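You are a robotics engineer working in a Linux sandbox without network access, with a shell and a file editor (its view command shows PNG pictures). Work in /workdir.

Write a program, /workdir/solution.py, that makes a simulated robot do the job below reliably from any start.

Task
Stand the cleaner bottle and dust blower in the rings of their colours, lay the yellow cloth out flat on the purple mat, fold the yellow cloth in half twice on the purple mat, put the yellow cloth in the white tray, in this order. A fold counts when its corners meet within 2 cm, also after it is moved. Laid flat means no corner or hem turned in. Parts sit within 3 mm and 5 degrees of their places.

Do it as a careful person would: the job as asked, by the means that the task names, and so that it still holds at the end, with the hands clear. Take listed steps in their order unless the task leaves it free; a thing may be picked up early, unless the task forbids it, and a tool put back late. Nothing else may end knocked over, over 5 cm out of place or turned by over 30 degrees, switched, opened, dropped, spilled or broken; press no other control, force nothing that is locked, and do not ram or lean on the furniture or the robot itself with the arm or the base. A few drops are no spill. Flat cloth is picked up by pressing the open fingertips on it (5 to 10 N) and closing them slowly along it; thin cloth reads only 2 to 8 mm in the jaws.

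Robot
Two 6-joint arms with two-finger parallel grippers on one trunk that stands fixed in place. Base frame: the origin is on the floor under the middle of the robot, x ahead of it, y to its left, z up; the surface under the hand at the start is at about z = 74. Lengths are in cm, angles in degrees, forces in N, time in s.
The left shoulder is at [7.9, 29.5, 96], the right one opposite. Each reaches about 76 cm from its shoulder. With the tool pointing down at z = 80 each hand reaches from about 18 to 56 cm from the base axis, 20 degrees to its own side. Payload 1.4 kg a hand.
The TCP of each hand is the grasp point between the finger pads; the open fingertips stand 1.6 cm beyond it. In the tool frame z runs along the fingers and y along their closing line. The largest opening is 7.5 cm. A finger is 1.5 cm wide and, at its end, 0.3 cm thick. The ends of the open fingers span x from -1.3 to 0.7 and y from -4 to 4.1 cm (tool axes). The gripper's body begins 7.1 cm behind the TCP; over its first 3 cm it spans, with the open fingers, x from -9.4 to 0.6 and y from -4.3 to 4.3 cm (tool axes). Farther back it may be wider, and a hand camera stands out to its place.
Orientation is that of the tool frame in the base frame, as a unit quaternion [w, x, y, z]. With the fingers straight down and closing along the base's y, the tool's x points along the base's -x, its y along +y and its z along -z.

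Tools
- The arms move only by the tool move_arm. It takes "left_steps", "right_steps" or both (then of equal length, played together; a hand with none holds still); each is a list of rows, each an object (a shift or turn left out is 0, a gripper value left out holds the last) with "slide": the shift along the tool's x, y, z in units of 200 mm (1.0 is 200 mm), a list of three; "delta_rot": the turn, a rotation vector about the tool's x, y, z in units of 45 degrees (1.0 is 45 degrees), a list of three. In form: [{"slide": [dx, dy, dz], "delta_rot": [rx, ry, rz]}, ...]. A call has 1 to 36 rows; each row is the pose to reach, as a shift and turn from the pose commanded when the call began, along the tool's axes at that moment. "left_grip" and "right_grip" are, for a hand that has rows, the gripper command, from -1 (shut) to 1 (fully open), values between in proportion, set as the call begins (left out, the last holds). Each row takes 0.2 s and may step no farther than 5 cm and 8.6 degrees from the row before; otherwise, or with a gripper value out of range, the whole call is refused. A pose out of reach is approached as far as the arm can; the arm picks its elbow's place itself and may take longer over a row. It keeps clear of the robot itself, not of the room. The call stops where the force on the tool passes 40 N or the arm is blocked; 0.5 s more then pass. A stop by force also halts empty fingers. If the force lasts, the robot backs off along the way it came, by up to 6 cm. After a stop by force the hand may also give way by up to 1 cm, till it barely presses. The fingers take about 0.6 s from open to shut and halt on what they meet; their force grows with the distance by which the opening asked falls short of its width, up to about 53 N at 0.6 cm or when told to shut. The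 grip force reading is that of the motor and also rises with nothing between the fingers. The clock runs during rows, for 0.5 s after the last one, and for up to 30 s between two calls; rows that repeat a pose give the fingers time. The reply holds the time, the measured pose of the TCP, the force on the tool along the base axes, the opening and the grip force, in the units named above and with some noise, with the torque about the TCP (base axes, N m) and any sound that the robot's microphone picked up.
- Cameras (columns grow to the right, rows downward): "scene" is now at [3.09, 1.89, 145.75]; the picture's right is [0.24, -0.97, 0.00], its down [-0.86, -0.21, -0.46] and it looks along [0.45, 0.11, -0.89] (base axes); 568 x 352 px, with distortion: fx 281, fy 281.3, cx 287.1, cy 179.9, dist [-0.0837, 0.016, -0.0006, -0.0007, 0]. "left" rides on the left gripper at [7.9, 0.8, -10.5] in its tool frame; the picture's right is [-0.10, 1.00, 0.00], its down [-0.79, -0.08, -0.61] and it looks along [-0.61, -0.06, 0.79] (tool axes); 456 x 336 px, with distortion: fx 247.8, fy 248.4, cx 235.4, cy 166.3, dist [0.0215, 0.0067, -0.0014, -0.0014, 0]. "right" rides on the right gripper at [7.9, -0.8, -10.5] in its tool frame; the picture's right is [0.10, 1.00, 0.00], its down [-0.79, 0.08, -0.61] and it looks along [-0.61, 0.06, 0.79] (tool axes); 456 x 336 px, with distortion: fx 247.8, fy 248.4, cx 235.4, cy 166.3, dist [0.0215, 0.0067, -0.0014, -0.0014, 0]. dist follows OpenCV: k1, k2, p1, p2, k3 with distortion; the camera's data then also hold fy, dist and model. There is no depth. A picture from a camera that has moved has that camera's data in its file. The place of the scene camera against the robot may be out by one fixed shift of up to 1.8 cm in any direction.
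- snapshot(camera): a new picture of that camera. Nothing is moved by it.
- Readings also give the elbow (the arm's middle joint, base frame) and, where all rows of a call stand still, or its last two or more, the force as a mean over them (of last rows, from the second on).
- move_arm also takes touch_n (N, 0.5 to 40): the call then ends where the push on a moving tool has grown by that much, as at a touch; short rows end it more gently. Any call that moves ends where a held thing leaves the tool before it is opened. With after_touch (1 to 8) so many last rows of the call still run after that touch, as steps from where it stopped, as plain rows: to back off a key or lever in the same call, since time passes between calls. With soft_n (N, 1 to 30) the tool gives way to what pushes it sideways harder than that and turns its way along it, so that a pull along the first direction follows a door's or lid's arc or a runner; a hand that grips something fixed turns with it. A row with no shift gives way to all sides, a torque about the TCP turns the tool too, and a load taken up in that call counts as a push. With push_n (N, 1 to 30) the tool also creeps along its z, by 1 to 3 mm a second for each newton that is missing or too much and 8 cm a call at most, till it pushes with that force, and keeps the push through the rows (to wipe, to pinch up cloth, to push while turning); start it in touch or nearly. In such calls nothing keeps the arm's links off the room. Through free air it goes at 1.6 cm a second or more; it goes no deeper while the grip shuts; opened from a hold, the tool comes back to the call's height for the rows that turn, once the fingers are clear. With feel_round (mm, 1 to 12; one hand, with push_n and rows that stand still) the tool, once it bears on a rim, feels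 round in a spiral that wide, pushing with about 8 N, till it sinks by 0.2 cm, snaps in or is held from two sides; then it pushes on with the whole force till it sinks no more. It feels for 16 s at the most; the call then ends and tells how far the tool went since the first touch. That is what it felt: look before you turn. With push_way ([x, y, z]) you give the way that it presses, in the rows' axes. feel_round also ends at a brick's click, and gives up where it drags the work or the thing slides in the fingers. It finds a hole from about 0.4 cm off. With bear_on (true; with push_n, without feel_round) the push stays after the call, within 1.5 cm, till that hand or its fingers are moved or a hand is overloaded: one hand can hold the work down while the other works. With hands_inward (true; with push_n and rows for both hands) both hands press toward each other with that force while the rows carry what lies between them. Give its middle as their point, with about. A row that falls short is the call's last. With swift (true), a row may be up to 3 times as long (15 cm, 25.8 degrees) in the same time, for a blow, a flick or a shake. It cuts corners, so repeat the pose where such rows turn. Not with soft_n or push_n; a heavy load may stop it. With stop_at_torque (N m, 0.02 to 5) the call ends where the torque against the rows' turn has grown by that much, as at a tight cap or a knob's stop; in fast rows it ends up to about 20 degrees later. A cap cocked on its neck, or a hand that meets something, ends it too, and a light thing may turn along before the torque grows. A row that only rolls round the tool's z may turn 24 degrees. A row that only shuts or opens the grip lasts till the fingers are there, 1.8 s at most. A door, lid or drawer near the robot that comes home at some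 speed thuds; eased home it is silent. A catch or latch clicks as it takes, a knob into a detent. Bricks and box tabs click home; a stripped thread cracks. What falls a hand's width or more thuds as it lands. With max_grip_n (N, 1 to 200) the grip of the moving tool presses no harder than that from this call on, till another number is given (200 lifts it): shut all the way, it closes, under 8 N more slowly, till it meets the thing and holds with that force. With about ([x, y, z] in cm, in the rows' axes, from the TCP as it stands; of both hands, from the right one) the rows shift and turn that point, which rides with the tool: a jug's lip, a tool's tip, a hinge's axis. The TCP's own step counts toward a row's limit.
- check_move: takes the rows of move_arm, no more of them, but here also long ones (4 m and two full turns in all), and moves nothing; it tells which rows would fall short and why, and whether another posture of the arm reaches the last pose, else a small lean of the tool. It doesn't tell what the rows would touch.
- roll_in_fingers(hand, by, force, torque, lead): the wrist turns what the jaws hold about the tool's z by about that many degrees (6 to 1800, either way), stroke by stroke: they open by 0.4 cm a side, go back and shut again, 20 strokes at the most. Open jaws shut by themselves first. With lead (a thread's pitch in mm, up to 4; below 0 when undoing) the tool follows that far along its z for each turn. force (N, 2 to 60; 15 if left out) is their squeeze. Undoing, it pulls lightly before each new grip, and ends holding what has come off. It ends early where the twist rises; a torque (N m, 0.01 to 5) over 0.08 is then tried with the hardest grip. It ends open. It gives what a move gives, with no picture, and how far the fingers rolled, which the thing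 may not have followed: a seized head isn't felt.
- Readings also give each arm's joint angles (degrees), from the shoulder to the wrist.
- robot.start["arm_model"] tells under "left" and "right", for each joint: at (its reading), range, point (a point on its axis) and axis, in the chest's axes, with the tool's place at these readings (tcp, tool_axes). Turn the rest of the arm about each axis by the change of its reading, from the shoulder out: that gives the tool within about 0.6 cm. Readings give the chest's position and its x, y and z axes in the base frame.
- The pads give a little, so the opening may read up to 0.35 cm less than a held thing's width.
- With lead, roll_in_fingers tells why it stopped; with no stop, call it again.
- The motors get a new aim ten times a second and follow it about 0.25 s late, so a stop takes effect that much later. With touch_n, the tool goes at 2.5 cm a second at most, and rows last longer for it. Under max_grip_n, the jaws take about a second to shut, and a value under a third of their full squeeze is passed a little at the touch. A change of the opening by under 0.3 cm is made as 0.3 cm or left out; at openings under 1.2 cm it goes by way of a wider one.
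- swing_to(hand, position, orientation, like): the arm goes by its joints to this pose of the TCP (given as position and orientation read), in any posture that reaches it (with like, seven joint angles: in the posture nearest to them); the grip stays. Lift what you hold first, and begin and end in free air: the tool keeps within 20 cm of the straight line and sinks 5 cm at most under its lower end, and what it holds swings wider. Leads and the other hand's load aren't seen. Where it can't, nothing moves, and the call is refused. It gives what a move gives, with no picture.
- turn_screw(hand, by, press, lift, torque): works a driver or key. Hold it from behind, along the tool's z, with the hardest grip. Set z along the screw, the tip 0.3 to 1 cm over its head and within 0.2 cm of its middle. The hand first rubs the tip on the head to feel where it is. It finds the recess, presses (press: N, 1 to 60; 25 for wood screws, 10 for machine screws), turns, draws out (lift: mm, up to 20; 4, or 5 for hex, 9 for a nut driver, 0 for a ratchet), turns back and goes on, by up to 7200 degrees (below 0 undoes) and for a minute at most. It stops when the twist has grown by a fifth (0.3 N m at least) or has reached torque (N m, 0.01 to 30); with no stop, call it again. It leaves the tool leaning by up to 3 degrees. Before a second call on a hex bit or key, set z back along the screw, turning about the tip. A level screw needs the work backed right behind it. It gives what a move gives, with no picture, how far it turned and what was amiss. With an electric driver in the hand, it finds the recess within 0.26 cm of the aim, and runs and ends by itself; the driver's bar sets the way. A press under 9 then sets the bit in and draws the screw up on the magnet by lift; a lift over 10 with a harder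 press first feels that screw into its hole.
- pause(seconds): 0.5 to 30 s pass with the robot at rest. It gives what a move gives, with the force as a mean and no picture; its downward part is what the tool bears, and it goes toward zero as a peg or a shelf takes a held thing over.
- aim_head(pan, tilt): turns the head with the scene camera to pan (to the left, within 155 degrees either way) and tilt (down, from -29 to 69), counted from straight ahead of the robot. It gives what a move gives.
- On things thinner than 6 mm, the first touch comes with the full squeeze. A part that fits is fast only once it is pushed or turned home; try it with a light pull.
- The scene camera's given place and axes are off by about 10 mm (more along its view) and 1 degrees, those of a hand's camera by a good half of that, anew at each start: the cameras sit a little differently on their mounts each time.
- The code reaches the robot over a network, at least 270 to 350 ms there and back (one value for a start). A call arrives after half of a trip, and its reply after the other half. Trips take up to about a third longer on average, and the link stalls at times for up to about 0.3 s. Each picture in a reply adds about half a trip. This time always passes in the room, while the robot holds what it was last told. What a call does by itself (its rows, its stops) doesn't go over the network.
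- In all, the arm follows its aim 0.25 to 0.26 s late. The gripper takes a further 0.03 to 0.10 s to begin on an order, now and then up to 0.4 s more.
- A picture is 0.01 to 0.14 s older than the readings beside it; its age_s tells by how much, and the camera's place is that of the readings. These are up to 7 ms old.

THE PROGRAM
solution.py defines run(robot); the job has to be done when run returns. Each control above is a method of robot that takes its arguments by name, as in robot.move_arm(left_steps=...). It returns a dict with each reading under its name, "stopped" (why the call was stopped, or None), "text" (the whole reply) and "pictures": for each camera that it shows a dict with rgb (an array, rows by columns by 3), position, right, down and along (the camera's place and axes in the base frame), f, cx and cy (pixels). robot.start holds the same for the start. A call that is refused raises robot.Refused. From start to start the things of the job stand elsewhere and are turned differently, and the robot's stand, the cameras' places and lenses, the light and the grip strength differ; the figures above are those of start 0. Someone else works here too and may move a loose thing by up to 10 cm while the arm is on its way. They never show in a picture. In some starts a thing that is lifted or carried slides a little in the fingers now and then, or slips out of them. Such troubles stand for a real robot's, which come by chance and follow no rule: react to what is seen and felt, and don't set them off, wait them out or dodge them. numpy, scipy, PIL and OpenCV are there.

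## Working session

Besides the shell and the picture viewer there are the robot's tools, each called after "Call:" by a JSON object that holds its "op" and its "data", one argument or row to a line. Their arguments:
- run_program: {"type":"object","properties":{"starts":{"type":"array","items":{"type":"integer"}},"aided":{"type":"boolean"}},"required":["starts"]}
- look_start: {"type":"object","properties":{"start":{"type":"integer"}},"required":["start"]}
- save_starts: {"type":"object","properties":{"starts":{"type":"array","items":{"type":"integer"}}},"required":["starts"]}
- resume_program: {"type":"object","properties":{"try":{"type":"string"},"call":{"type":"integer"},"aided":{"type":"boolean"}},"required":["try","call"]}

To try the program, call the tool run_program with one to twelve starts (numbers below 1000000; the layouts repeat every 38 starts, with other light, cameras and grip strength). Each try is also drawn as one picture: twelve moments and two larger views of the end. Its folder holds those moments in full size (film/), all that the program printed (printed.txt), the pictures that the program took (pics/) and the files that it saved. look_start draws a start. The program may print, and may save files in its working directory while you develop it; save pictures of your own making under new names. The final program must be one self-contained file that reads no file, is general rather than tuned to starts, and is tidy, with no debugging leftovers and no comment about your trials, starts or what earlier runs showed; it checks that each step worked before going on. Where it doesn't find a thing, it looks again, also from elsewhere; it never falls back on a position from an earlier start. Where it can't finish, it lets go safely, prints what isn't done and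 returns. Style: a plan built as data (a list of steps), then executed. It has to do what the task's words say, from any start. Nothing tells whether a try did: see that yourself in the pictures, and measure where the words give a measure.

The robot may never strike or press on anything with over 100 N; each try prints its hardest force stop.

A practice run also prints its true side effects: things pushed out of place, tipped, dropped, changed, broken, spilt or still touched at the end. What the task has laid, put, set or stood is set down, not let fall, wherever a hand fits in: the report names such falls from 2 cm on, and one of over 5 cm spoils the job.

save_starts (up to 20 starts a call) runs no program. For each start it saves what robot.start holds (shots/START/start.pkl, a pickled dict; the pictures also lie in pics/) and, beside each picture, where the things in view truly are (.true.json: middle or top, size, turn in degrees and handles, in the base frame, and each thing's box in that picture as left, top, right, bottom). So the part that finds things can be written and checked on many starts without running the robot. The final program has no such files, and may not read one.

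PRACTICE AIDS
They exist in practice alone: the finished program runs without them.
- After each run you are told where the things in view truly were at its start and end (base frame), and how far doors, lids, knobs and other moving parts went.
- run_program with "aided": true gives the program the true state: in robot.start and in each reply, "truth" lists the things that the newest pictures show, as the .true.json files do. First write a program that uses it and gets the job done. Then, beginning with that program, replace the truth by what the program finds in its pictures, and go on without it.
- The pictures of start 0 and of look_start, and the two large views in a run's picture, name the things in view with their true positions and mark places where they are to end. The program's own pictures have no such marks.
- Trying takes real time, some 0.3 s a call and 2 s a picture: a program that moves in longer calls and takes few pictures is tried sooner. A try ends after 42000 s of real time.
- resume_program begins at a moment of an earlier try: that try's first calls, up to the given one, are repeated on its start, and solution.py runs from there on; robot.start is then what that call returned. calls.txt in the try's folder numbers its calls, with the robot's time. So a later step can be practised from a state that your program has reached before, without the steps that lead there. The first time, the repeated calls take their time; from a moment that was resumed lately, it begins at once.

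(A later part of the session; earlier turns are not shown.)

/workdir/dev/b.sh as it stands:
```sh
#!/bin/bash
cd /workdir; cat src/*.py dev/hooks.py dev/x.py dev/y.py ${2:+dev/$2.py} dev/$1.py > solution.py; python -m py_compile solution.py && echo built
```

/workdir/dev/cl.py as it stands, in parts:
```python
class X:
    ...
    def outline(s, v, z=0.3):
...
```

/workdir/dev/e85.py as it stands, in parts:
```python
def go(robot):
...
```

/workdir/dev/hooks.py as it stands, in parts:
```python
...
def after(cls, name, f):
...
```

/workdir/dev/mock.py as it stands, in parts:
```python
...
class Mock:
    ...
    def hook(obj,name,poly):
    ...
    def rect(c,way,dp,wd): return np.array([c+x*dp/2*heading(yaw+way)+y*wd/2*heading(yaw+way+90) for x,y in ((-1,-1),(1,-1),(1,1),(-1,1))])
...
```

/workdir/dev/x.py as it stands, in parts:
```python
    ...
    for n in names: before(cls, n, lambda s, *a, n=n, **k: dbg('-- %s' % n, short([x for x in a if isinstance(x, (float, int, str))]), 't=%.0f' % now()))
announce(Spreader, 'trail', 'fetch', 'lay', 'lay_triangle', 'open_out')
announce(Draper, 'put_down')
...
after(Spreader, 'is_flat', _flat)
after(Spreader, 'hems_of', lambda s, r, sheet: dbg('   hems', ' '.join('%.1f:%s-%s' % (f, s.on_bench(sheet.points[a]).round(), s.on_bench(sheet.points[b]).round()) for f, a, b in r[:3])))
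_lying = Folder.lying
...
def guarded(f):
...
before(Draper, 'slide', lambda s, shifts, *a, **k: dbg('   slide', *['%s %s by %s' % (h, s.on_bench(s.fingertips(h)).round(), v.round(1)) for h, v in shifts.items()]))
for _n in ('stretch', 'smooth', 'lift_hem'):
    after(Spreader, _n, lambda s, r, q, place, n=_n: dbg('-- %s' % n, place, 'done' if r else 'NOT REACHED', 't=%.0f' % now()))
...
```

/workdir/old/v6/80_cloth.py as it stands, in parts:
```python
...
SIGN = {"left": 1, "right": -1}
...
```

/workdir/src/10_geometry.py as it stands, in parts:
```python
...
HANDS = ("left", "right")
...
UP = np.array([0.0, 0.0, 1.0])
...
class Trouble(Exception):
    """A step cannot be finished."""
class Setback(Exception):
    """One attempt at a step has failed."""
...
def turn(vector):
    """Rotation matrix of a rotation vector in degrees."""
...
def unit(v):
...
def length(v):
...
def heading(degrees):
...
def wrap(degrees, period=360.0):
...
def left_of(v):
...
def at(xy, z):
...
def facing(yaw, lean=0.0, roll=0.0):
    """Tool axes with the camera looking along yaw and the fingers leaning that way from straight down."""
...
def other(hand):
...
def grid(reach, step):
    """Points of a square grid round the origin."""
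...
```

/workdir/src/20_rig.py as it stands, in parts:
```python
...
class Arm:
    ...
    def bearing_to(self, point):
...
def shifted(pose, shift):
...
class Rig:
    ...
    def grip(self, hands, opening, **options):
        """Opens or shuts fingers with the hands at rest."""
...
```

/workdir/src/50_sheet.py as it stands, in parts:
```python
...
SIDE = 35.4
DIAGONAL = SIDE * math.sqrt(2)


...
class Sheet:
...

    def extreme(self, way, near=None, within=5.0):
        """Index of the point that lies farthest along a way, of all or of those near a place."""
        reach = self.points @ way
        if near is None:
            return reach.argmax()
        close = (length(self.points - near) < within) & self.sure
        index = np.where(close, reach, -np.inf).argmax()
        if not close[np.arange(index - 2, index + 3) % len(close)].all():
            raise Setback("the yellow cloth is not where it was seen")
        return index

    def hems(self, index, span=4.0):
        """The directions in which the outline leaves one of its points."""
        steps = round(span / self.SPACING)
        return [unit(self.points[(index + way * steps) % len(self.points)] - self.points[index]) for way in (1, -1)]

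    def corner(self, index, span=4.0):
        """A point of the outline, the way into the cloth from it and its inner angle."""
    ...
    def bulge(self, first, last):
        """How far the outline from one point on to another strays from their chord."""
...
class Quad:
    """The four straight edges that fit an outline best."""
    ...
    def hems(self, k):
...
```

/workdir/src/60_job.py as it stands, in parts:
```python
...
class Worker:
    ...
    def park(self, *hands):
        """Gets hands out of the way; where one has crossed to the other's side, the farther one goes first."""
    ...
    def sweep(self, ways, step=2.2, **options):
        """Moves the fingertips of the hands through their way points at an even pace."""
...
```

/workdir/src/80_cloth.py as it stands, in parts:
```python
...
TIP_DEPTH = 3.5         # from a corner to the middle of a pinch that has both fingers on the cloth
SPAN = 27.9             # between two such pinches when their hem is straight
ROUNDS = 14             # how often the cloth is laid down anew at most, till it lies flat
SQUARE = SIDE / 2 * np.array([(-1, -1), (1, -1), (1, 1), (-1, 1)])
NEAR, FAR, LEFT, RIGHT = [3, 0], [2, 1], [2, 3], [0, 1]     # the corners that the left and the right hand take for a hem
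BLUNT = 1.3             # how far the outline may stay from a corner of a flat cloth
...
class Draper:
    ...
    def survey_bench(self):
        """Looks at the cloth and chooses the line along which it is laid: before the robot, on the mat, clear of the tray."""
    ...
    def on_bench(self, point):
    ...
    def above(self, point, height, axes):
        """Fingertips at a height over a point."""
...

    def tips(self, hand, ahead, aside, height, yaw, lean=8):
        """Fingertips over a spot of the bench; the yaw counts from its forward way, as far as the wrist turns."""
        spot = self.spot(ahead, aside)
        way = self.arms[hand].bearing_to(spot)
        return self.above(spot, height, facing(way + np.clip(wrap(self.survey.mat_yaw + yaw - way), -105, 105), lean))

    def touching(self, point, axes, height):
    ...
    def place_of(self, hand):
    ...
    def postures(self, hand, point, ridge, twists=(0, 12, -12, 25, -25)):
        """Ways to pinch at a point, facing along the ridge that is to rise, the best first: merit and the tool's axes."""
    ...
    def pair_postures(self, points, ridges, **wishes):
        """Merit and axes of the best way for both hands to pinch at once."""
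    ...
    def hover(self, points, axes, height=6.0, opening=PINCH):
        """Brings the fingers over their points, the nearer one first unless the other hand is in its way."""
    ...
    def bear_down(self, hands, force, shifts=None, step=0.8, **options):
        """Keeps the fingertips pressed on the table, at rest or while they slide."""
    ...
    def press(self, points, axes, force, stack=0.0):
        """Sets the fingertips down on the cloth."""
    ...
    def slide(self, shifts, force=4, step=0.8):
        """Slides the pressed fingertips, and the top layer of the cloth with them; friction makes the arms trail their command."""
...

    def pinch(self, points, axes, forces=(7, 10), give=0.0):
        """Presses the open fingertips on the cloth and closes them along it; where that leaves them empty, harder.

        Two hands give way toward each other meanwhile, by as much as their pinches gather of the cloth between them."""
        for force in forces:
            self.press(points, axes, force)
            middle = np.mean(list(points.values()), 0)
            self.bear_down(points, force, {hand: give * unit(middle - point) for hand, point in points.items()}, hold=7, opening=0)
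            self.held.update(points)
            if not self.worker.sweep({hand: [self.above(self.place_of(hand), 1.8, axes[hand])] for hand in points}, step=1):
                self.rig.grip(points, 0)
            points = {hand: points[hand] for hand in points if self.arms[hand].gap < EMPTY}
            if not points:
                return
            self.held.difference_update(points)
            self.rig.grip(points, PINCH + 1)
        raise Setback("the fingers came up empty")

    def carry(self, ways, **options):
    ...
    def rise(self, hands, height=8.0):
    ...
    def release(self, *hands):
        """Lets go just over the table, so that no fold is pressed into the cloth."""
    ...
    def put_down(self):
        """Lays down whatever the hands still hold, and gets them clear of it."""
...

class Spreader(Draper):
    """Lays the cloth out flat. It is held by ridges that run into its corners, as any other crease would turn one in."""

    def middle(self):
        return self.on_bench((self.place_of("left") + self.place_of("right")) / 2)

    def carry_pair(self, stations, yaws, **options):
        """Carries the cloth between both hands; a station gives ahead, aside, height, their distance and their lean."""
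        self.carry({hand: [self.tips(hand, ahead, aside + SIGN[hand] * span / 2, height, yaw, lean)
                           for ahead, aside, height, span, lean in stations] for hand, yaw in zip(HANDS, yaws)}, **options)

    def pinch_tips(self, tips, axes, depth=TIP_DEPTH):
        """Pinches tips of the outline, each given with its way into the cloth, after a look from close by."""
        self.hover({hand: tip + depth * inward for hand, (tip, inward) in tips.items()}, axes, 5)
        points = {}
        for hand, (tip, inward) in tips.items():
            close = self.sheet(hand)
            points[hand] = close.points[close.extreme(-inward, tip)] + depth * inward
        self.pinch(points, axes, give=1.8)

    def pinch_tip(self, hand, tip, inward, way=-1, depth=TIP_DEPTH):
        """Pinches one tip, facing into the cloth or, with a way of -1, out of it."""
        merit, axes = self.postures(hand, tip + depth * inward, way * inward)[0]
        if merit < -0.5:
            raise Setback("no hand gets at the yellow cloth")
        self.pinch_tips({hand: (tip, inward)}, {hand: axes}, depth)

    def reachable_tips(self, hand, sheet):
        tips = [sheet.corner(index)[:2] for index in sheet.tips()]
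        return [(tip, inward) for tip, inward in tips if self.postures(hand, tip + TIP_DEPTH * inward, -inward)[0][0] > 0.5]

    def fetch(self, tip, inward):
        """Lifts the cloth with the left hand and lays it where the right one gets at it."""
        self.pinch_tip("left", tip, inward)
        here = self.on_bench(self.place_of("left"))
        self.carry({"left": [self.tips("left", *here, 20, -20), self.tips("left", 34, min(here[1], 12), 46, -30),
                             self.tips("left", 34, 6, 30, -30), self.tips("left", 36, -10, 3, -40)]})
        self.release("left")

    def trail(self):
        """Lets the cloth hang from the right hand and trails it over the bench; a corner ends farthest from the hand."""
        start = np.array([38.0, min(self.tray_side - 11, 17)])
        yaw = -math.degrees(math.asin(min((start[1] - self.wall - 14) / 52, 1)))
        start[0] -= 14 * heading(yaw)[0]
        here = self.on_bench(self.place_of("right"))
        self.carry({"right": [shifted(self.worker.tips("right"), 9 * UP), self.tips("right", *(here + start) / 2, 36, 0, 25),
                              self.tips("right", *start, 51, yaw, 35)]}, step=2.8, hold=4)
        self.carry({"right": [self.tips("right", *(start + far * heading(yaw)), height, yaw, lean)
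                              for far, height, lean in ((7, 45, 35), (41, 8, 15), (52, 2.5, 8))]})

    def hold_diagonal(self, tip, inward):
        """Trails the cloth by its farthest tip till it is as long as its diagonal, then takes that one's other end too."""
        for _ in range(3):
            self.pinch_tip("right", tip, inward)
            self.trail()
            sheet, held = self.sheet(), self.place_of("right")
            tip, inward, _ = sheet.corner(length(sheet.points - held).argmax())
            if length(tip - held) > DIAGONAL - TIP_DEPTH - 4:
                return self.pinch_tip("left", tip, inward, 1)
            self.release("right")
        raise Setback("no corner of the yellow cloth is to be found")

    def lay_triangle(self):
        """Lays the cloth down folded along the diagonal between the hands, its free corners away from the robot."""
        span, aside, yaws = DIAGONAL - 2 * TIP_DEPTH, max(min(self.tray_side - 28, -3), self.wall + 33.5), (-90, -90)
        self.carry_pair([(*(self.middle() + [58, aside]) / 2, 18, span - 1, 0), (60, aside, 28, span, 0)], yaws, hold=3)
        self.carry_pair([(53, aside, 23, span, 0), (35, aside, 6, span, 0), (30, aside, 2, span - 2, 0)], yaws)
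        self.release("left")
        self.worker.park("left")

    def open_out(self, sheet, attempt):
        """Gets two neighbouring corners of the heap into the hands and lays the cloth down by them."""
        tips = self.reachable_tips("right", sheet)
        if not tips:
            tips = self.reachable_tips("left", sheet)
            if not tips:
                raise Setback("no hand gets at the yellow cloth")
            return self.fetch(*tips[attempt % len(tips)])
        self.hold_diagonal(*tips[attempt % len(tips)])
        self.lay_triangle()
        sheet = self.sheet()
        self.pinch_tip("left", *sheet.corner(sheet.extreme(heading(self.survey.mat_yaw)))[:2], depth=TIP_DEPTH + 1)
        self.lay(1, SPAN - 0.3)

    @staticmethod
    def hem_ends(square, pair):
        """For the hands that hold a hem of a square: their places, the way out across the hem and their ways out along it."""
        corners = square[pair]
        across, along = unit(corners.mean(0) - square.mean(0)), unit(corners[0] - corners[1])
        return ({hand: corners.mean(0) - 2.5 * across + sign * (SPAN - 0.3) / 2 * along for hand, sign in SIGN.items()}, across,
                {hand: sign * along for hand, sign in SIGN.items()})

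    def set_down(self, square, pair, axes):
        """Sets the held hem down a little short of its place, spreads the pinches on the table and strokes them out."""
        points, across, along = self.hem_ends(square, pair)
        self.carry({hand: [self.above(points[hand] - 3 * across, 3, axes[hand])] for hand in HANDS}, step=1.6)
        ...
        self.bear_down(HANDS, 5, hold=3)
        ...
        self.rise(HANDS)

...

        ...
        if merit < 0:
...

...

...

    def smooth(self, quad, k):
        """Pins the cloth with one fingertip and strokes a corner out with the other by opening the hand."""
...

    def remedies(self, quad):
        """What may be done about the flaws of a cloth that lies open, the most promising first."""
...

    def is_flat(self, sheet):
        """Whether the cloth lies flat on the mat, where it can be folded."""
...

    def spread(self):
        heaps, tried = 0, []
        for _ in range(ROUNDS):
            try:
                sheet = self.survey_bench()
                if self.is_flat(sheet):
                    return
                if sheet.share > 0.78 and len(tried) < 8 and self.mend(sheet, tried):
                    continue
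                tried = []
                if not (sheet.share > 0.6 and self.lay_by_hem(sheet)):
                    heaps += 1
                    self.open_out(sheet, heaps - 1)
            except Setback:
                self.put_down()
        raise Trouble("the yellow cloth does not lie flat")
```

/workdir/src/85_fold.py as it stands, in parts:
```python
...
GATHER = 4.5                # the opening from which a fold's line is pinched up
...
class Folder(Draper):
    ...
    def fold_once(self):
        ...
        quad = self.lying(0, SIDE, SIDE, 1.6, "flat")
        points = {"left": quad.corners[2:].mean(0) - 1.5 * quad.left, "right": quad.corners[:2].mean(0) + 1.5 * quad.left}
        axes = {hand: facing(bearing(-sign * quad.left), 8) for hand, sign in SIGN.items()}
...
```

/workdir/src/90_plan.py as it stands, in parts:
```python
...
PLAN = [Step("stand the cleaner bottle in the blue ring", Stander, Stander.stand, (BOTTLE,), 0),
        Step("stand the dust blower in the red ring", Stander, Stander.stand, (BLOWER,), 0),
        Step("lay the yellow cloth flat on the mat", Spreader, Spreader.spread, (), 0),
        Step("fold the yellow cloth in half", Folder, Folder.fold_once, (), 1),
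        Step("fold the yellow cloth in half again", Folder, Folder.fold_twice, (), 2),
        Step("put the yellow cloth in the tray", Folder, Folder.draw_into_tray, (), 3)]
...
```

View /workdir/view/a.png

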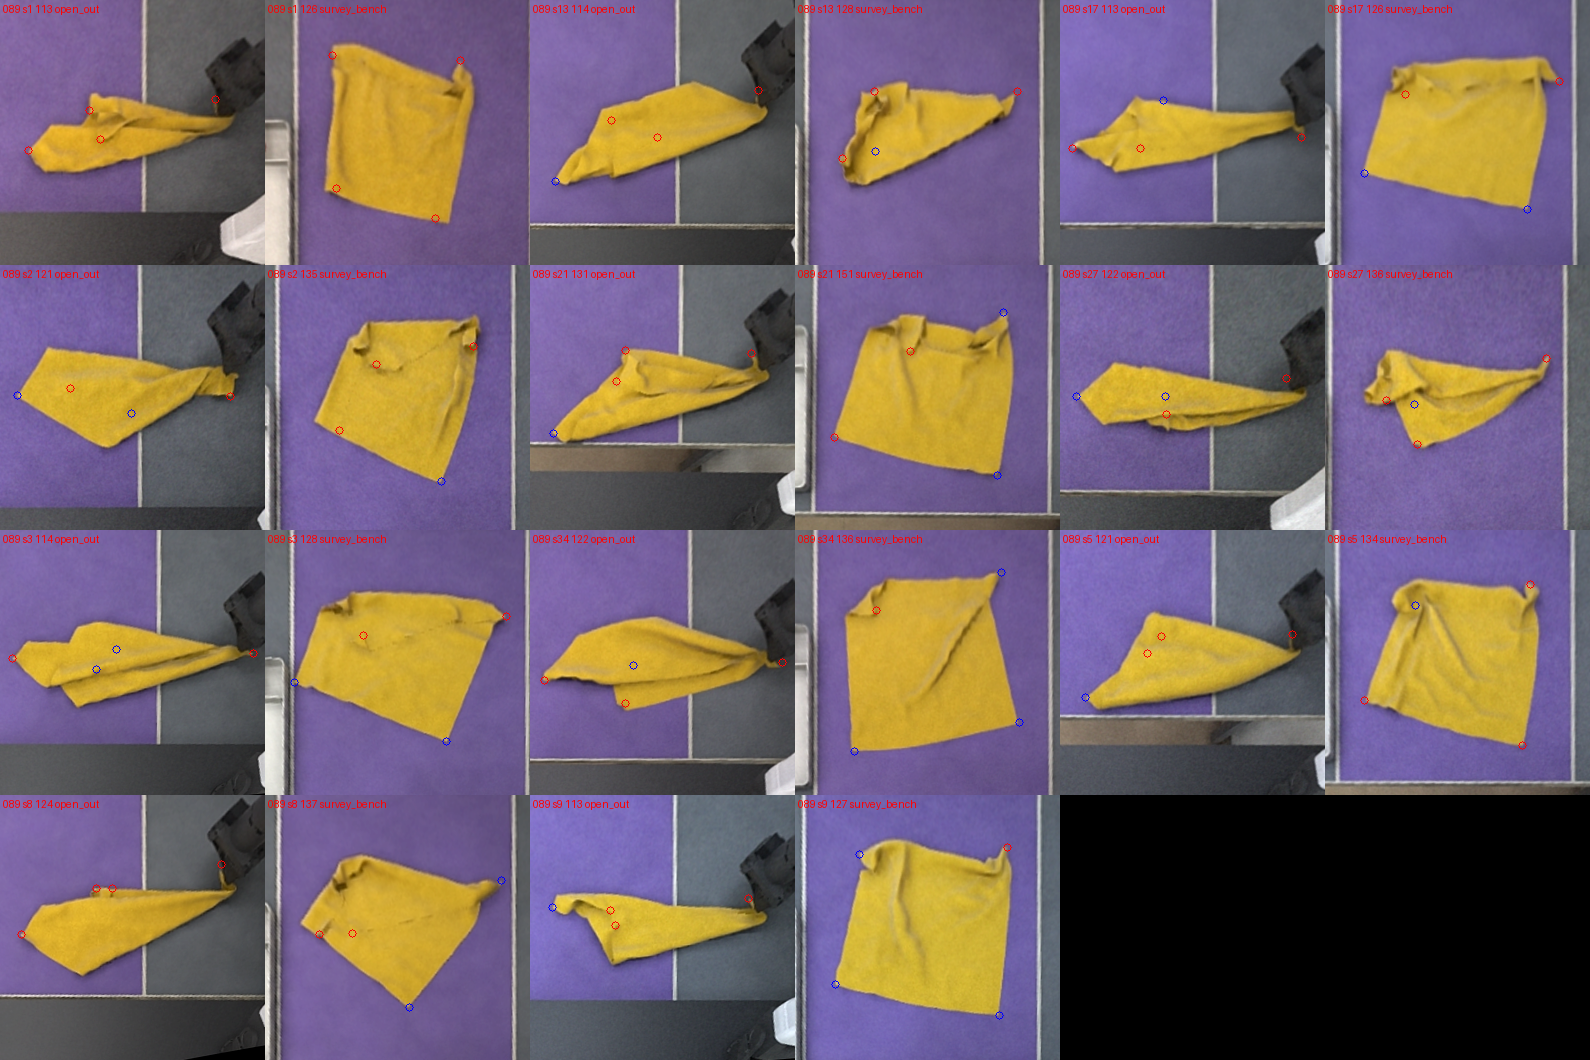

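```bash
cd /workdir; python - <<'E'
import re
s=open('src/80_cloth.py').read()
head=s[:s.index('class Spreader(Draper):')]
head=head.replace('''SPAN = 27.9             # between two such pinches when their hem is straight
''','''GATHER = 4.5            # the opening from which a line across the cloth is pinched up
FIRM = 10               # the push that keeps both fingertips from slipping on the cloth
INSET = 1.5             # from a hem to the middle of a pinch whose ridge crosses it
MARGIN = 5.5            # from a hem to the line by which the cloth is laid down
''')
head=head.replace('''    def tips(self, hand, ahead, aside, height, yaw, lean=8):
        """Fingertips over a spot of the bench; the yaw counts from its forward way, as far as the wrist turns."""
        spot = self.spot(ahead, aside)
        way = self.arms[hand].bearing_to(spot)
        return self.above(spot, height, facing(way + np.clip(wrap(self.survey.mat_yaw + yaw - way), -105, 105), lean))
''','''    def tips(self, hand, ahead, aside, height, yaw, lean=8, tilt=0):
        """Fingertips over a spot of the bench, tilted its forward way; the yaw counts from there, as far as the wrist turns."""
        spot = self.spot(ahead, aside)
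        way = self.arms[hand].bearing_to(spot)
        axes = facing(way + np.clip(wrap(self.survey.mat_yaw + yaw - way), -105, 105), lean)
        return self.above(spot, height, turn(at(heading(self.survey.mat_yaw - 90), 0) * tilt) @ axes)
''')
head=head.replace('''    def pinch(self, points, axes, forces=(7, 10), give=0.0):
        """Presses the open fingertips on the cloth and closes them along it; where that leaves them empty, harder.

        Two hands give way toward each other meanwhile, by as much as their pinches gather of the cloth between them."""
        for force in forces:
            self.press(points, axes, force)
            middle = np.mean(list(points.values()), 0)
            self.bear_down(points, force, {hand: give * unit(middle - point) for hand, point in points.items()}, hold=7, opening=0)
''','''    def pinch(self, points, axes, forces=(7, FIRM)):
        """Presses the open fingertips on the cloth and closes them along it; where that leaves them empty, once more."""
        for force in forces:
            self.press(points, axes, force)
            self.bear_down(points, force, hold=7, opening=0)
''')
new='''class Spreader(Draper):
    """Lays the cloth out flat. A fold that is pressed stays in it, so corners are left to hang and to trail."""

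    def middle(self):
        return self.on_bench((self.place_of("left") + self.place_of("right")) / 2)

    def apart(self):
        return length(self.place_of("left") - self.place_of("right"))

    def carry_pair(self, stations, yaws, **options):
        """Carries the cloth between both hands; a station gives ahead, aside, height, their distance and their tilt."""
        self.carry({hand: [self.tips(hand, ahead, aside + SIGN[hand] * span / 2, height, yaw, tilt=tilt)
                           for ahead, aside, height, span, tilt in stations] for hand, yaw in zip(HANDS, yaws)}, **options)

    def take(self, hand, point, axes):
        self.hover({hand: point}, {hand: axes})
        self.pinch({hand: point}, {hand: axes})

    def take_heap(self, hand, sheet, attempt):
        """Pinches the heap well inside its outline, if the hand gets there."""
        for point in sheet.inner_points()[attempt % 3::3]:
            merit, axes = self.postures(hand, point, heading(self.arms[hand].bearing_to(point) - 20))[0]
            if merit > 0.5:
                self.take(hand, point, axes)
                return True
        return False

    def take_tip(self, tip, inward):
        """Pinches a tip of the outline with the right hand, facing out of the cloth, after a look from close by."""
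        merit, axes = self.postures("right", tip + TIP_DEPTH * inward, -inward, (0, 12, -12, 25, -25, 40, -40))[0]
        if merit < -0.5:
            raise Setback("no hand gets at the yellow cloth")
        self.hover({"right": tip + TIP_DEPTH * inward}, {"right": axes}, 5)
        self.pinch({"right": self.sheet("right").tip_near(tip, -inward) + TIP_DEPTH * inward}, {"right": axes})

    def fetch(self):
        """Lifts the cloth with the left hand and lays it where the right one gets at it."""
        here = self.on_bench(self.place_of("left"))
        self.carry({"left": [self.tips("left", *here, 20, -20), self.tips("left", 34, min(here[1], 12), 46, -30),
                             self.tips("left", 34, 6, 30, -30), self.tips("left", 36, -10, 3, -40)]})
        self.release("left")

    def trail(self):
        """Lets the cloth hang from the right hand and trails it over the bench; a corner ends farthest from the hand."""
        start = np.array([38.0, min(self.tray_side - 11, 17)])
        yaw = -math.degrees(math.asin(min((start[1] - self.wall - 14) / 52, 1)))
        start[0] -= 14 * heading(yaw)[0]
        here = self.on_bench(self.place_of("right"))
        self.carry({"right": [shifted(self.worker.tips("right"), 9 * UP), self.tips("right", *(here + start) / 2, 36, 0, 25),
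                              self.tips("right", *start, 51, yaw, 35)]}, step=2.8, hold=4)
        self.carry({"right": [self.tips("right", *(start + far * heading(yaw)), height, yaw, lean)
                              for far, height, lean in ((7, 45, 35), (41, 8, 15), (52, 2.5, 8))]})

    def trail_by_corner(self):
        """Trails the cloth, and anew by its farthest tip, till it is as long as its diagonal; gives its outline."""
        for _ in range(4):
            self.trail()
            sheet, held = self.sheet(), self.place_of("right")
            tip, inward, _ = sheet.corner(length(sheet.points - held).argmax())
            if length(tip - held) > DIAGONAL - 9:
                return sheet
            self.release("right")
            self.take_tip(tip, inward)
        raise Setback("no corner of the yellow cloth is to be found")

    def shoulders(self, sheet):
        """Places for the left hand where the trailed cloth is widest, about a hem's length from the right one, with their merit."""
        held, found = self.place_of("right"), []
        distances = length(sheet.points - held)
        for side in (1, -1):
            way = side * left_of(unit(sheet.points[distances.argmax()] - held))
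            shoulder = sheet.points[np.where((distances > 25) & (distances < SIDE), sheet.points @ way, -np.inf).argmax()]
            found.append((min((shoulder - held) @ way, 10), shoulder - 2.4 * way + 1.5 * unit(held - shoulder)))
        return found

    def next_corners(self, sheet):
        """Places for the left hand at a corner that lies at the near end of a hem from the right one, with their merit."""
        held, found = self.place_of("right"), []
        for index in sheet.tips():
            tip, _, angle = sheet.corner(index)
            if 27 < length(tip - held) < SIDE + 1 and angle < 120 and self.on_bench(tip)[0] < self.on_bench(held)[0] - 18:
                found.append((-self.on_bench(tip)[1] / 5, sheet.side_grip(index, held, -1)[0]))
        return found

    def take_second(self, places):
        """Pinches the best of some places with the left hand, facing the right one; says whether it got at any."""
        options = [(worth, point, *self.postures("left", point, self.place_of("right") - point)[0]) for worth, point in places]
        options = [(worth + 3 * merit, point, axes) for worth, point, merit, axes in options if merit > -0.5]
        if options:
            self.take("left", *max(options, key=lambda option: option[0])[1:])
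        return bool(options)

    def lay_roughly(self):
        """Hangs the cloth up between both hands and lays it down away from the robot; the left hand lets go."""
        span, yaws = self.apart() + 0.5, (-80, -60)
        near, aside = max(self.near + 2, 25), min(self.tray_side - 12 - span / 2, 0)
        self.carry_pair([(*(self.middle() + [near + 6, aside]) / 2, 18, span - 1.5, 0), (near + 3, aside, 39, span - 0.5, 0),
                         (near, aside, 37, span, 0)], yaws, hold=4)
        self.carry_pair([(near + 1, aside, 33, span, 0), (near + 27, aside, 7, span, 15), (61, aside, 2, span - 0.3, 20)], yaws)
        self.release("left")
        self.worker.park("left")

    def open_out(self, sheet, attempt):
        """Gets a corner of the heap into the right hand and lays the cloth down by that and a second place, till a hem lies clean."""
        if not self.take_heap("right", sheet, attempt):
            if not self.take_heap("left", sheet, attempt):
                raise Setback("no hand gets at the yellow cloth")
            return self.fetch()
        places = []
        for _ in range(4):
            if not (self.take_second(places) or self.take_second(self.shoulders(self.trail_by_corner()))):
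                raise Setback("no hand gets at the yellow cloth")
            self.lay_roughly()
            sheet = self.sheet()
            if any(flaw < 1.5 and way < 0 for flaw, way, _ in self.hems_of(sheet)):
                break
            places = self.next_corners(sheet)
        self.release("right")

    def hems_of(self, sheet):
        """Stretches of the outline that may be the near or the far hem, the cleanest first: flaw, the way out across it, its ends."""
        tips, found = sheet.tips(), []
        for ends in itertools.permutations(tips, 2):
            chord = np.diff(self.on_bench(sheet.points[list(ends)]), axis=0)[0]
            if 26 < length(chord) < SIDE + 2 and abs(unit(chord)[1]) > 0.7 and sheet.bulge(*ends) < 6:
                angles = sum(max(abs(sheet.corner(index)[2] - 95) - 15, 0) for index in ends)
                found.append((max(SIDE - 2 - length(chord), 0) + max(sheet.bulge(*ends) - 1.6, 0) + angles / 10, np.sign(chord[1]), ends))
        return sorted(found)

    def lay(self, way, margin):
        """Hangs the cloth up by a line near a hem and lays it down that way, away from the robot or toward it.

        The hands go back a little as the margin lands, so that its hem trails too; this leaves a pleat behind it."""
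        span, leaf, drag, yaws = min(self.apart() + 2, SIDE - 2.5), SIDE - MARGIN, margin + 3.5, (-90, 90)
        free = max(self.near + 19.5, 44.8) - way * SIDE / 2
        end = free + way * (leaf - 0.55 * drag)
        self.carry_pair([(*(self.middle() - [6 * way, 0]), 12, self.apart(), 0), (free + 4.5 * way, 0, leaf + 3, span, 0),
                         (free - 4.5 * way, 0, leaf + 2, span, 0)], yaws, hold=3)
        self.carry_pair([(free - 3.5 * way, 0, leaf - 1.5, span, 0), (free + way * (leaf - drag - 2.5), 0, drag + 1, span, 30 * way),
                         (end, 0, drag, span, 30 * way)], yaws, step=1.8)
        self.carry_pair([(end - 0.5 * way, 0, margin, span, 30 * way), (end - 2.5 * way, 0, 2.2, span, 30 * way)], yaws, step=1.2)
        self.rig.grip(HANDS, 3)
        self.worker.sweep({hand: [shifted(self.worker.tips(hand), at(-2 * way * heading(self.survey.mat_yaw), 2.5))] for hand in HANDS})
        self.rise(HANDS)

    def lay_by_hem(self, sheet, tried):
        """Lays the cloth down anew by the cleanest hem that the hands get at, and draws that hem to its place."""
        options = []
        for flaw, way, ends in self.hems_of(sheet)[:4]:
            grips = [sheet.side_grip(index, sheet.points[far], side) for index, far, side in zip(ends, ends[::-1], (-1, 1))][::-int(way)]
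            points = {hand: point for hand, (point, _) in zip(HANDS, grips)}
            merit, axes = self.pair_postures(points, {hand: points[other(hand)] - points[hand] for hand in HANDS}, twists=(0, 12, -12))
            if merit > 0 and flaw < 6:
                options.append((flaw + 0.2 * way + 0.5 * tried.count(way), way, max(margin for _, margin in grips), points, axes))
        if not options:
            return False
        _, way, margin, points, axes = min(options, key=lambda option: option[0])
        tried.append(way)
        self.hover(points, axes, 4, GATHER)
        self.pinch(points, axes, (FIRM, FIRM))
        self.lay(way, margin)
        self.stretch(Quad(self.survey_bench(), self.survey.mat_yaw), FAR if way > 0 else NEAR)
        return True

    def square_for(self, tips, loose=()):
        """The corners of the flat cloth in a good place, as near as can be to most of these tips but the loose ones."""
        model, trust = SQUARE @ [1, 1j], np.array([0.01 if k in loose else 1 for k in range(4)])
        tips, weights = self.on_bench(tips) @ [1, 1j], trust
        for _ in range(12):
            middle, centre = np.average([tips, model], 1, weights)
            spin = np.exp(1j * np.clip(np.angle(weights @ ((tips - middle) * np.conj(model - centre))), -0.13, 0.13))
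            square = middle + (model - centre) * spin
            weights = trust / np.maximum(np.abs(square - tips), 0.4)
        square = np.c_[square.real, square.imag]
        square += np.minimum([66, min(self.tray_side - 1.5, SIDE / 2 + 4)] - square.max(0), 0)
        square += np.maximum([max(self.near + 1.2, 24), max(self.mat_side + 1, -SIDE / 2 - 4)] - square.min(0), 0)
        return np.array([self.spot(*corner) for corner in square])

    def stretch(self, quad, pair):
        """Presses on two corners and draws them taut and then to where they belong, which pulls the pleats out."""
        square = self.square_for(quad.tips, pair if pair in (NEAR, FAR) else ())
        outward = unit(square - square.mean(0))[pair]
        points, shifts = quad.tips[pair] - 2.6 * outward, (square - quad.tips)[pair] + 0.5 * outward
        ends = dict(zip(HANDS, points + shifts))
        merit, axes = self.pair_postures(ends, {hand: end - self.arms[hand].linkage.base for hand, end in ends.items()},
                                         twists=(0, 25, -25, 50, -50))
        if merit < 0:
            return False
        self.hover(dict(zip(HANDS, points)), axes, 5, 0)
        self.press(dict(zip(HANDS, points)), axes, 4, 0.3)
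        along = unit(points[0] - points[1])
        taut = np.outer(shifts @ along, along)
        for part in (taut, shifts - taut):
            self.slide(dict(zip(HANDS, part)))
        self.rise(HANDS, 6)
        return True

'''
old=s[s.index('    def smooth(self, quad, k):'):s.index('    def remedies(self, quad):')]
tail='''    def remedies(self, quad, lays):
        """What may be done about the flaws of a cloth that lies open, the most promising first."""
        square = self.square_for(quad.tips)
        needs = square - quad.tips
        if length(needs).max() > 12 or quad.blunt.max() > 4:
            return []
        gains = (needs * unit(square - square.mean(0))).sum(1) + 0.5 * length(needs)
        pulls = [(gains[pair].sum() + length(np.subtract(*square[pair])) - length(np.subtract(*quad.tips[pair])), pair)
                 for pair in (NEAR, FAR, LEFT, RIGHT) if quad.angles[pair].max() < 115 and quad.blunt[pair].max() < BLUNT]
        found = [(gain - 2, self.stretch, pair) for gain, pair in pulls if gain > 2]
        found += [(2 * blunt, self.smooth, k) for k, blunt in enumerate(quad.blunt) if blunt > BLUNT and lays > 2]
        return [remedy[1:] for remedy in sorted(found, key=lambda remedy: -remedy[0])]

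    def mend(self, sheet, lays, tried):
        """Tries the best remedy that has not been tried yet."""
        quad = Quad(sheet, self.survey.mat_yaw)
        for act, place in self.remedies(quad, lays):
            if (act, place) not in tried:
                tried.append((act, place))
                if act(quad, place):
                    return True
        return False

'''
flat=s[s.index('    def is_flat(self, sheet):'):s.index('    def spread(self):')]
spread='''    def spread(self):
        heaps, lays, tried = 0, [], []
        for _ in range(ROUNDS):
            try:
                sheet = self.survey_bench()
                if self.is_flat(sheet):
                    return
                if lays and sheet.share > 0.7 and self.mend(sheet, len(lays), tried):
                    continue
                tried = []
                if not (sheet.share > 0.6 and self.lay_by_hem(sheet, lays)):
                    heaps, lays = heaps + 1, []
                    self.open_out(sheet, heaps - 1)
            except Setback:
                self.put_down()
        raise Trouble("the yellow cloth does not lie flat")
'''
open('src/80_cloth.py','w').write(head+new+old+tail+flat+spread)
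f=open('src/85_fold.py').read()
f=re.sub(r'GATHER = 4.5.*\nFIRM = 10.*\n','',f)
f=f.replace('- 1.5 * quad.left','- INSET * quad.left').replace('+ 1.5 * quad.left','+ INSET * quad.left')
open('src/85_fold.py','w').write(f)
t=open('src/50_sheet.py').read()
a=t.index('    def extreme(self, way, near=None'); b=t.index('    def hems(self, index')
t=t[:a]+'''    def extreme(self, way):
        """Index of the point that lies farthest along a way."""
        return (self.points @ way).argmax()

    def tip_near(self, place, way):
        """The point that stands out farthest along a way near a place, or that place if none is to be seen."""
        close = (length(self.points - place) < 5) & self.sure
        index = np.where(close, self.points @ way, -np.inf).argmax()
        return self.points[index] if close[np.arange(index - 2, index + 3) % len(close)].all() else place

    def inner_points(self):
        """Points inside of the outline, the farthest from it first."""
        points, contour = self.points.mean(0) + grid(18, 2), self.points.astype(np.float32)
        depths = np.array([cv2.pointPolygonTest(contour, point.tolist(), True) for point in points])
        return points[np.argsort(-depths)[:(depths > 2).sum()]]

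    def side_grip(self, index, other_end, side):
        """Where to pinch the side that leaves a hem's end, beyond what is turned in there, and how far that is from the hem."""
        tip, out = self.points[index], unit(self.points[index] - other_end)
        depths, widths = ((self.points[(index + side * np.arange(90)) % len(self.points)] - tip) @ np.c_[side * left_of(out), out]).T
        margins = np.arange(MARGIN, 9.1, 0.5)
        before, width, beyond = (np.interp(margins + step, np.maximum.accumulate(depths), widths) for step in (-2, 0, 2))
        best = np.maximum(beyond - before, 1.2).argmin()
        return tip + margins[best] * side * left_of(out) + (width[best] - INSET) * out, margins[best]

'''+t[b:]
open('src/50_sheet.py','w').write(t)
x=open('dev/x.py').read()
x=x.replace("'lay', 'lay_triangle', 'open_out'","'lay', 'lay_roughly', 'open_out'").replace("('stretch', 'smooth', 'lift_hem')","('stretch', 'smooth')")
x=x.replace("for f, a, b in r[:3]","for f, w, (a, b) in r[:3]")
open('dev/x.py','w').write(x)
E
grep -n "extreme(" src/*.py; cat dev/mock.py
```

```text
src/50_sheet.py:52:    def extreme(self, way):
src/50_sheet.py:91:        for index in sorted({self.extreme(heading(way)) for way in range(0, 360, 15)}, key=lambda k: max(self.corner(k)[2], 60)):
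src/50_sheet.py:117:        indices = [sheet.extreme(heading(yaw + way)) for way in (-135, -45, 45, 135)]
# kinematic stand-in for the robot with a painted cloth: finds crashes and tight spots in the cloth steps
exec(open('/workdir/dev/lib.py').read())
class Mock:
    class Refused(Exception): pass
    def __init__(s,n):
        s.start,s.T=start(n); s.pose={h:Arm(h,s.start).read for h in HANDS}; s.gap={h:7.5 for h in HANDS}; s.t=0; s.poly=None
        s.mount={}
        for h in HANDS:
            v=View(s.start['pictures'][h]); s.mount[h]=((v.position-s.pose[h][0])@s.pose[h][1], s.pose[h][1].T@v.axes)
    def reply(s):
        r={'stopped':None,'t':s.t}
        for h in HANDS:
            x,y,z,w=Rotation.from_matrix(s.pose[h][1]).as_quat(); r.update({h+'_position':s.pose[h][0],h+'_orientation':[w,x,y,z],h+'_finger_gap':s.gap[h],h+'_ft_force':[0,0,0]})
        return r
    def move_arm(s,**k):
        w=s.w; rows={}
        for h in HANDS:
            if h+'_steps' in k:
                p,a=w.arms[h].told; rows[h]=[(p+a@np.array(r.get('slide',[0,0,0]))*20,a@turn(np.array(r.get('delta_rot',[0,0,0]))*45)) for r in k[h+'_steps']]
                if h+'_grip' in k: s.gap[h]=max(.25,(k[h+'_grip']+1)*3.75)
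        n=len(next(iter(rows.values()))); s.t+=n*.2+.9
        import sys; f=sys._getframe(1); names=[]
        while f: names.append(f.f_code.co_name); f=f.f_back
        name='<'.join(x for x in names if x not in('call','move','sweep','carry','<module>','travel','run_all'))
        worst={}
        for i in range(n):
            for h in rows: s.pose[h]=rows[h][i]
            room=room_between(*[w.arms[h].balls(s.pose[h]) for h in HANDS]); worst['room']=min(worst.get('room',(99,)),(room-4,i))
            for h in rows:
                b=hand_balls(s.gap[h]); pts=s.pose[h][0]+b[:,:3]@s.pose[h][1].T
                worst[h+' free']=min(worst.get(h+' free',(99,)),((w.free_space(pts,None)-b[:,3]).min()-1,i))
                worst[h+' table']=min(worst.get(h+' table',(99,)),((pts[:,2]-74-b[:,3])[b[:,2]<-3].min(),i))
                worst[h+' slack']=min(worst.get(h+' slack',(99,)),(w.arms[h].slack(s.pose[h])/4-.5,i))
        bad={k:'%.1f@%d/%d'%(v[0],v[1],n) for k,v in worst.items() if v[0]<0}
        if bad: print('    ',name,bad)
        if 'push_n' in k:
            for h in rows: p,a=s.pose[h]; s.pose[h]=at(p,74-TIP*a[2,2]+abs(a[2,1])*(s.gap[h]/2+.3)),a
        return s.reply()
    def aim_head(s,**k): return s.reply()
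    def snapshot(s,camera):
        pic=dict(s.start['pictures'][camera])
        if camera in HANDS:
            p,a=s.pose[camera]; pos,ax=p+a@s.mount[camera][0],a@s.mount[camera][1]
        else: pos=np.array(pic['position']); ax=turn([0,0,bearing(s.w.survey.from_mat([0,3]))])@turn([0,60,0])@np.array([[0,0,1],[-1,0,0],[0,-1,0.]])
        pic.update(position=pos,right=ax[:,0],down=ax[:,1],along=ax[:,2]); v=View(pic)
        im=np.zeros(pic['rgb'].shape,np.uint8); im[:]=(100,60,170)
        P=s.poly() if callable(s.poly) else s.poly
        P=np.vstack([np.linspace(a,b,30) for a,b in zip(P,np.roll(P,-1,0))]); P=at(P,74.2); P=P[(P-pos)@ax[:,2]>3]
        cv2.fillPoly(im,[np.round(v.project(P)*8).astype(np.int32)],(200,160,20),cv2.LINE_AA,3); pic['rgb']=im
        return dict(s.reply(),pictures={camera:pic})
def run_all(n):
    r=Mock(n); w=r.w=Worker(r); T=r.T; yaw=-45 if n==14 else 0
    w.survey.state[33:36]=*T['mat_top']['top'][:2],yaw
    tr=T.get('tray') or T.get('tray_top'); w.tray=(np.array((tr.get('centre') or tr['top'])[:2]),yaw); w.locate_tray=lambda v:True
    for t in RINGS: w.poses[t]=w.in_tray(RING_SPOTS[t]),np.eye(3)
    print('start',n,'mat',w.survey.mat_middle,'tray',w.survey.to_mat(w.tray[0]))
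    for h in HANDS: r.pose[h]=w.parked(h); w.arms[h].take(r.reply()); w.arms[h].told=w.arms[h].read
    d=Spreader(w); f=Folder(w); r.poly=np.array([[30,-10],[40,-10],[40,0],[30,0.]]); d.survey_bench()
    box=lambda x0,x1,y0,y1: np.array([d.spot(*p) for p in ((x0,y0),(x1,y0),(x1,y1),(x0,y1))])
    def step(name,fn):
        try: t=r.t; fn(); print('  ',name,'ok %.0fs'%(r.t-t))
        except Setback as e: print('  ',name,'SETBACK',e); d.put_down(); f.put_down()
    def hook(obj,name,poly):
        old=getattr(obj,name)
        def g(*a,**k): x=old(*a,**k); r.poly=poly; return x
        setattr(obj,name,g)
    def rect(c,way,dp,wd): return np.array([c+x*dp/2*heading(yaw+way)+y*wd/2*heading(yaw+way+90) for x,y in ((-1,-1),(1,-1),(1,1),(-1,1))])
    if 'S' in MODE:
        r.poly=np.array([w.survey.from_mat(p) for p in ((-20,-42),(-3,-40),(0,-28),(-18,-26))])
        hook(d,'trail',lambda:np.array([d.place_of('right')+x*unit(d.spot(38,14)-d.place_of('right') if n!=28 else heading(130))+y*left_of(heading(90 if n!=28 else 130)) for x,y in ((-3,0),(30,-10),(46,0),(30,10))]) if not hasattr(d,'_k') else d._k)
        old_trail=d.trail
        def trail():
            old_trail(); r.poly=r.poly()
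        d.trail=trail
        hook(d,'lay_triangle',np.array([d.spot(x,y+min(d.tray_side-28,-3)) for x,y in ((30,-25),(55,0),(30,25))]))
        step('open_out',lambda:d.open_out(d.survey_bench(),0))
        for rot in (0,-25):
            for way in (-1,1):
                r.poly=rect(d.spot(45,0),rot,35,35)
                step('lay %d %d'%(rot,way),lambda:d.lay_by_hem(d.survey_bench(),(way,)) or print('   no hem'))
    if 'M' in MODE:
        r.poly=rect(d.spot(45,0),0,35,35)
        for name,places in (('stretch',(NEAR,FAR,LEFT,RIGHT,[2,0],[3,1])),('lift_hem',(NEAR,FAR,LEFT,RIGHT)),('smooth',range(4))):
            for place in places: step('%s %s'%(name,place),lambda:getattr(d,name)(Quad(d.survey_bench(),0),place) or print('   not reached'))
    if 'F' in MODE:
        r.poly=rect(d.spot(45,0),0,35.4,35.4); print('   flat',d.is_flat(d.survey_bench()))
        old=f.fold
        def fold(ahead,end,way,tilt):
            old(ahead,end,way,tilt); r.poly=rect(end-7.6*way,bearing(way)-yaw,17.7,35.4 if tilt==0 else 17.7)
        f.fold=fold; hm=f.hem_misses; answers=[0,-1,1]
        def misses(*a): hm(*a); return dict.fromkeys(HANDS,answers.pop())
        f.hem_misses=misses
        step('fold1',f.fold_once); step('fold2',f.fold_twice)
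        hook(f,'scoop',rect(w.in_tray(CLOTH_SPOT)[:2],0,17.7,17.7)); step('tray',f.draw_into_tray)
    if 'T' in MODE:
        r.poly=rect(w.in_tray(CLOTH_SPOT)[:2],0,17.7,17.7); step('fetch',lambda:d.open_out(d.survey_bench(),0))
    w.park()
MODE=sys.argv[1]
for n in sys.argv[2:]: run_all(int(n))
```

```bash
cd /workdir; python - <<'E'
s=open('src/80_cloth.py').read()
a='''INSET = 1.5             # from a hem to the middle of a pinch whose ridge crosses it
MARGIN = 5.5            # from a hem to the line by which the cloth is laid down
'''
s=s.replace(a,''); open('src/80_cloth.py','w').write(s)
t=open('src/50_sheet.py').read(); t=t.replace('DIAGONAL = SIDE * math.sqrt(2)\n','DIAGONAL = SIDE * math.sqrt(2)\n'+a); open('src/50_sheet.py','w').write(t)
m=open('dev/mock.py').read()
m=m.replace("""        hook(d,'lay_triangle',np.array([d.spot(x,y+min(d.tray_side-28,-3)) for x,y in ((30,-25),(55,0),(30,25))]))""",
"""        shapes=[rect(d.spot(45,0),-10,33,35),np.array([d.spot(*p) for p in ((30,-12),(63,-17),(60,12),(45,14))])]; old_rough=d.lay_roughly
        def rough(): old_rough(); r.poly=shapes.pop()
        d.lay_roughly=rough; hook(d,'lay',rect(d.spot(45,0),0,26,35))""")
m=m.replace("d.lay_by_hem(d.survey_bench(),(way,))","d.lay_by_hem(d.survey_bench(),[-way]*3)")
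m=m.replace("(('stretch',(NEAR,FAR,LEFT,RIGHT,[2,0],[3,1])),('lift_hem',(NEAR,FAR,LEFT,RIGHT)),","(('stretch',(NEAR,FAR,LEFT,RIGHT)),")
open('dev/mock.py','w').write(m)
E
cat dev/lib.py | head -20; python dev/mock.py S 1 2 5 27 28 14
```

```text
import sys,json,glob,os,pickle
sys.path.insert(0,'/workdir/dev')
for f in sorted(glob.glob('/workdir/src/*.py')): exec(compile(open(f).read(),f,'exec'))
from mont import mont
from PIL import Image
np.set_printoptions(suppress=True,linewidth=200,precision=2)
def start(s):
    d=pickle.load(open(f'/workdir/shots/{s}/start.pkl','rb')); T={}
    for c in ['scene','left','right']:
        for t in json.load(open(f'/workdir/shots/{s}/pics/000_{c}.true.json'))['things']:
            T[t['name'].split()[-1]+('_top' if 'top' in t else '')]=t
    return d,T
def loadpic(f):
    p=json.load(open(f[:-4]+'.json')); p['rgb']=np.array(Image.open(f).convert('RGB')); return p
def loadrun(d): return pickle.load(open(f'/workdir/runs/{d}/log.pkl','rb'))
start 1 mat [49.6 -1.4] tray [-14.   38.3]
     hover<take<take_second<open_out<<lambda><step {'left slack': '-0.1@3/24'}
     carry_pair<lay_roughly<rough<open_out<<lambda><step {'room': '-1.8@6/31'}
   open_out ok 111s
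   lay 0 -1 ok 70s
     park<overview<survey_bench<<lambda><step {'left free': '-1.0@8/14'}
     hover<lay_by_hem<<lambda><step {'left free': '-1.3@18/23'}
   lay 0 1 ok 70s
   lay -25 -1 ok 72s
     park<overview<survey_bench<<lambda><step {'left free': '-1.0@8/14'}
   lay -25 1 ok 71s
     park {'left free': '-1.0@8/14'}
start 2 mat [49.6  8.6] tray [-14.   38.3]
     carry_pair<lay_roughly<rough<open_out<<lambda><step {'room': '-2.7@6/31'}
   open_out ok 111s
   lay 0 -1 ok 70s
     park<overview<survey_bench<<lambda><step {'left free': '-0.8@6/12'}
   lay 0 1 ok 70s
   lay -25 -1 ok 72s
     park<overview<survey_bench<<lambda><step {'left free': '-0.8@6/12'}
   lay -25 1 ok 70s
     park {'left free': '-0.8@6/12'}
start 5 mat [59.6  3.6] tray [-14.   38.3]
     carry_pair<lay_roughly<rough<open_out<<lambda><step {'room': '-2.5@6/29'}
   open_out ok 111s
   lay 0 -1 ok 70s
   lay 0 1 ok 71s
   lay -25 -1 ok 71s
   lay -25 1 ok 71s
start 27 mat [54.6 -6.4] tray [-14.   38.3]
     carry_pair<lay_roughly<rough<open_out<<lambda><step {'room': '-1.0@6/31'}
   open_out ok 111s
   lay 0 -1 ok 71s
     park<overview<survey_bench<<lambda><step {'left free': '-1.1@9/16'}
   lay 0 1 ok 71s
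     park<overview<survey_bench<<lambda><step {'left free': '-1.1@9/16'}
   lay -25 -1 ok 71s
     park<overview<survey_bench<<lambda><step {'left free': '-1.1@9/16'}
   lay -25 1 ok 71s
     park {'left free': '-1.1@9/16'}
start 28 mat [54.6  8.6] tray [-9.6 20.1]
   open_out ok 110s
   lay 0 -1 ok 49s
   lay 0 1 ok 45s
     hover<lay_by_hem<<lambda><step {'left free': '-0.2@25/27'}
     press<pinch<lay_by_hem<<lambda><step {'left free': '-0.6@0/1'}
     press<pinch<lay_by_hem<<lambda><step {'left free': '-0.7@2/3'}
     bear_down<settle<press<pinch<lay_by_hem<<lambda><step {'left free': '-0.7@0/4'}
     bear_down<settle<press<pinch<lay_by_hem<<lambda><step {'left free': '-1.0@0/4'}
     bear_down<pinch<lay_by_hem<<lambda><step {'left free': '-2.2@0/8'}
     pinch<lay_by_hem<<lambda><step {'left free': '-1.9@1/2'}
     carry_pair<lay<g<lay_by_hem<<lambda><step {'left free': '-1.5@0/29'}
   lay -25 -1 ok 46s
     hover<lay_by_hem<<lambda><step {'left free': '-0.2@25/27'}
     press<pinch<lay_by_hem<<lambda><step {'left free': '-0.6@0/1'}
     press<pinch<lay_by_hem<<lambda><step {'left free': '-0.7@2/3'}
     bear_down<settle<press<pinch<lay_by_hem<<lambda><step {'left free': '-0.7@0/4'}
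     bear_down<settle<press<pinch<lay_by_hem<<lambda><step {'left free': '-1.0@0/4'}
     bear_down<pinch<lay_by_hem<<lambda><step {'left free': '-2.2@0/8'}
     pinch<lay_by_hem<<lambda><step {'left free': '-1.9@1/2'}
     carry_pair<lay<g<lay_by_hem<<lambda><step {'left free': '-1.5@0/29'}
   lay -25 1 ok 46s
start 14 mat [ 44.7 -39.6] tray [-14.    38.33]
     trail<g<trail<trail_by_corner<open_out<<lambda><step {'right free': '-2.8@31/36'}
     trail<g<trail<trail_by_corner<open_out<<lambda><step {'right free': '-3.8@3/12'}
   open_out SETBACK no hand gets at the yellow cloth
     put_down<step {'right free': '-10.7@14/18', 'right slack': '-9.2@13/18'}
     lower<release<put_down<step {'right free': '-10.9@1/2'}
     grip<release<put_down<step {'right free': '-10.9@0/1'}
     rise<release<put_down<step {'right free': '-10.9@1/4'}
     grip<put_down<step {'right free': '-9.7@0/1'}
     rise<put_down<step {'right free': '-9.7@0/2'}
     park<put_down<step {'right free': '-9.2@0/36', 'right slack': '-7.6@4/36'}
   no hem
   lay 0 -1 ok 0s
   no hem
   lay 0 1 ok 0s
   no hem
   lay -25 -1 ok 0s
   no hem
   lay -25 1 ok 0s
```

```bash
cd /workdir; python - <<'E'
s=open('src/80_cloth.py').read()
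s=s.replace('''        self.carry_pair([(*(self.middle() + [near + 6, aside]) / 2, 18, span - 1.5, 0), (near + 3, aside, 39, span - 0.5, 0),
                         (near, aside, 37, span, 0)], yaws, hold=4)''','''        lifted = 0.7 * (self.on_bench(self.place_of("right")) + [0, span / 2]) + 0.3 * np.array([near + 6, aside])
        self.carry_pair([(*lifted, 18, span - 1, 0), (near + 3, aside, 39, span - 0.5, 0), (near, aside, 37, span, 0)], yaws, hold=4)''')
open('src/80_cloth.py','w').write(s)
E
python dev/mock.py S 2 5 | grep -v park
cat > dev/e70.py <<'E'
SETBACKS = 0; ROUNDS = 6; PLAN = PLAN[:3]
after(Spreader, 'lay_roughly', lambda s, r: TAG.__setitem__(0, 'rough'))
after(Spreader, 'trail', lambda s, r: TAG.__setitem__(0, 'trail'))
after(Spreader, 'lay', lambda s, r, *a: TAG.__setitem__(0, 'zed'))
after(Spreader, 'stretch', lambda s, r, *a: TAG.__setitem__(0, 'stretched'))
after(Spreader, 'smooth', lambda s, r, *a: TAG.__setitem__(0, 'smoothed'))
_spread = Spreader.spread
def spread(s):
    try: _spread(s)
    except Trouble: s.is_flat(s.survey_bench()); raise
Spreader.spread = spread
run = guarded(whole)
E
bash dev/b.sh e70
```

```text
start 2 mat [49.6  8.6] tray [-14.   38.3]
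     carry_pair<lay_roughly<rough<open_out<<lambda><step {'room': '-2.5@7/36'}
   open_out ok 112s
   lay 0 -1 ok 70s
   lay 0 1 ok 70s
   lay -25 -1 ok 72s
   lay -25 1 ok 70s
start 5 mat [59.6  3.6] tray [-14.   38.3]
     carry_pair<lay_roughly<rough<open_out<<lambda><step {'room': '-2.2@8/36'}
   open_out ok 112s
   lay 0 -1 ok 70s
   lay 0 1 ok 71s
   lay -25 -1 ok 71s
   lay -25 1 ok 71s
built
```

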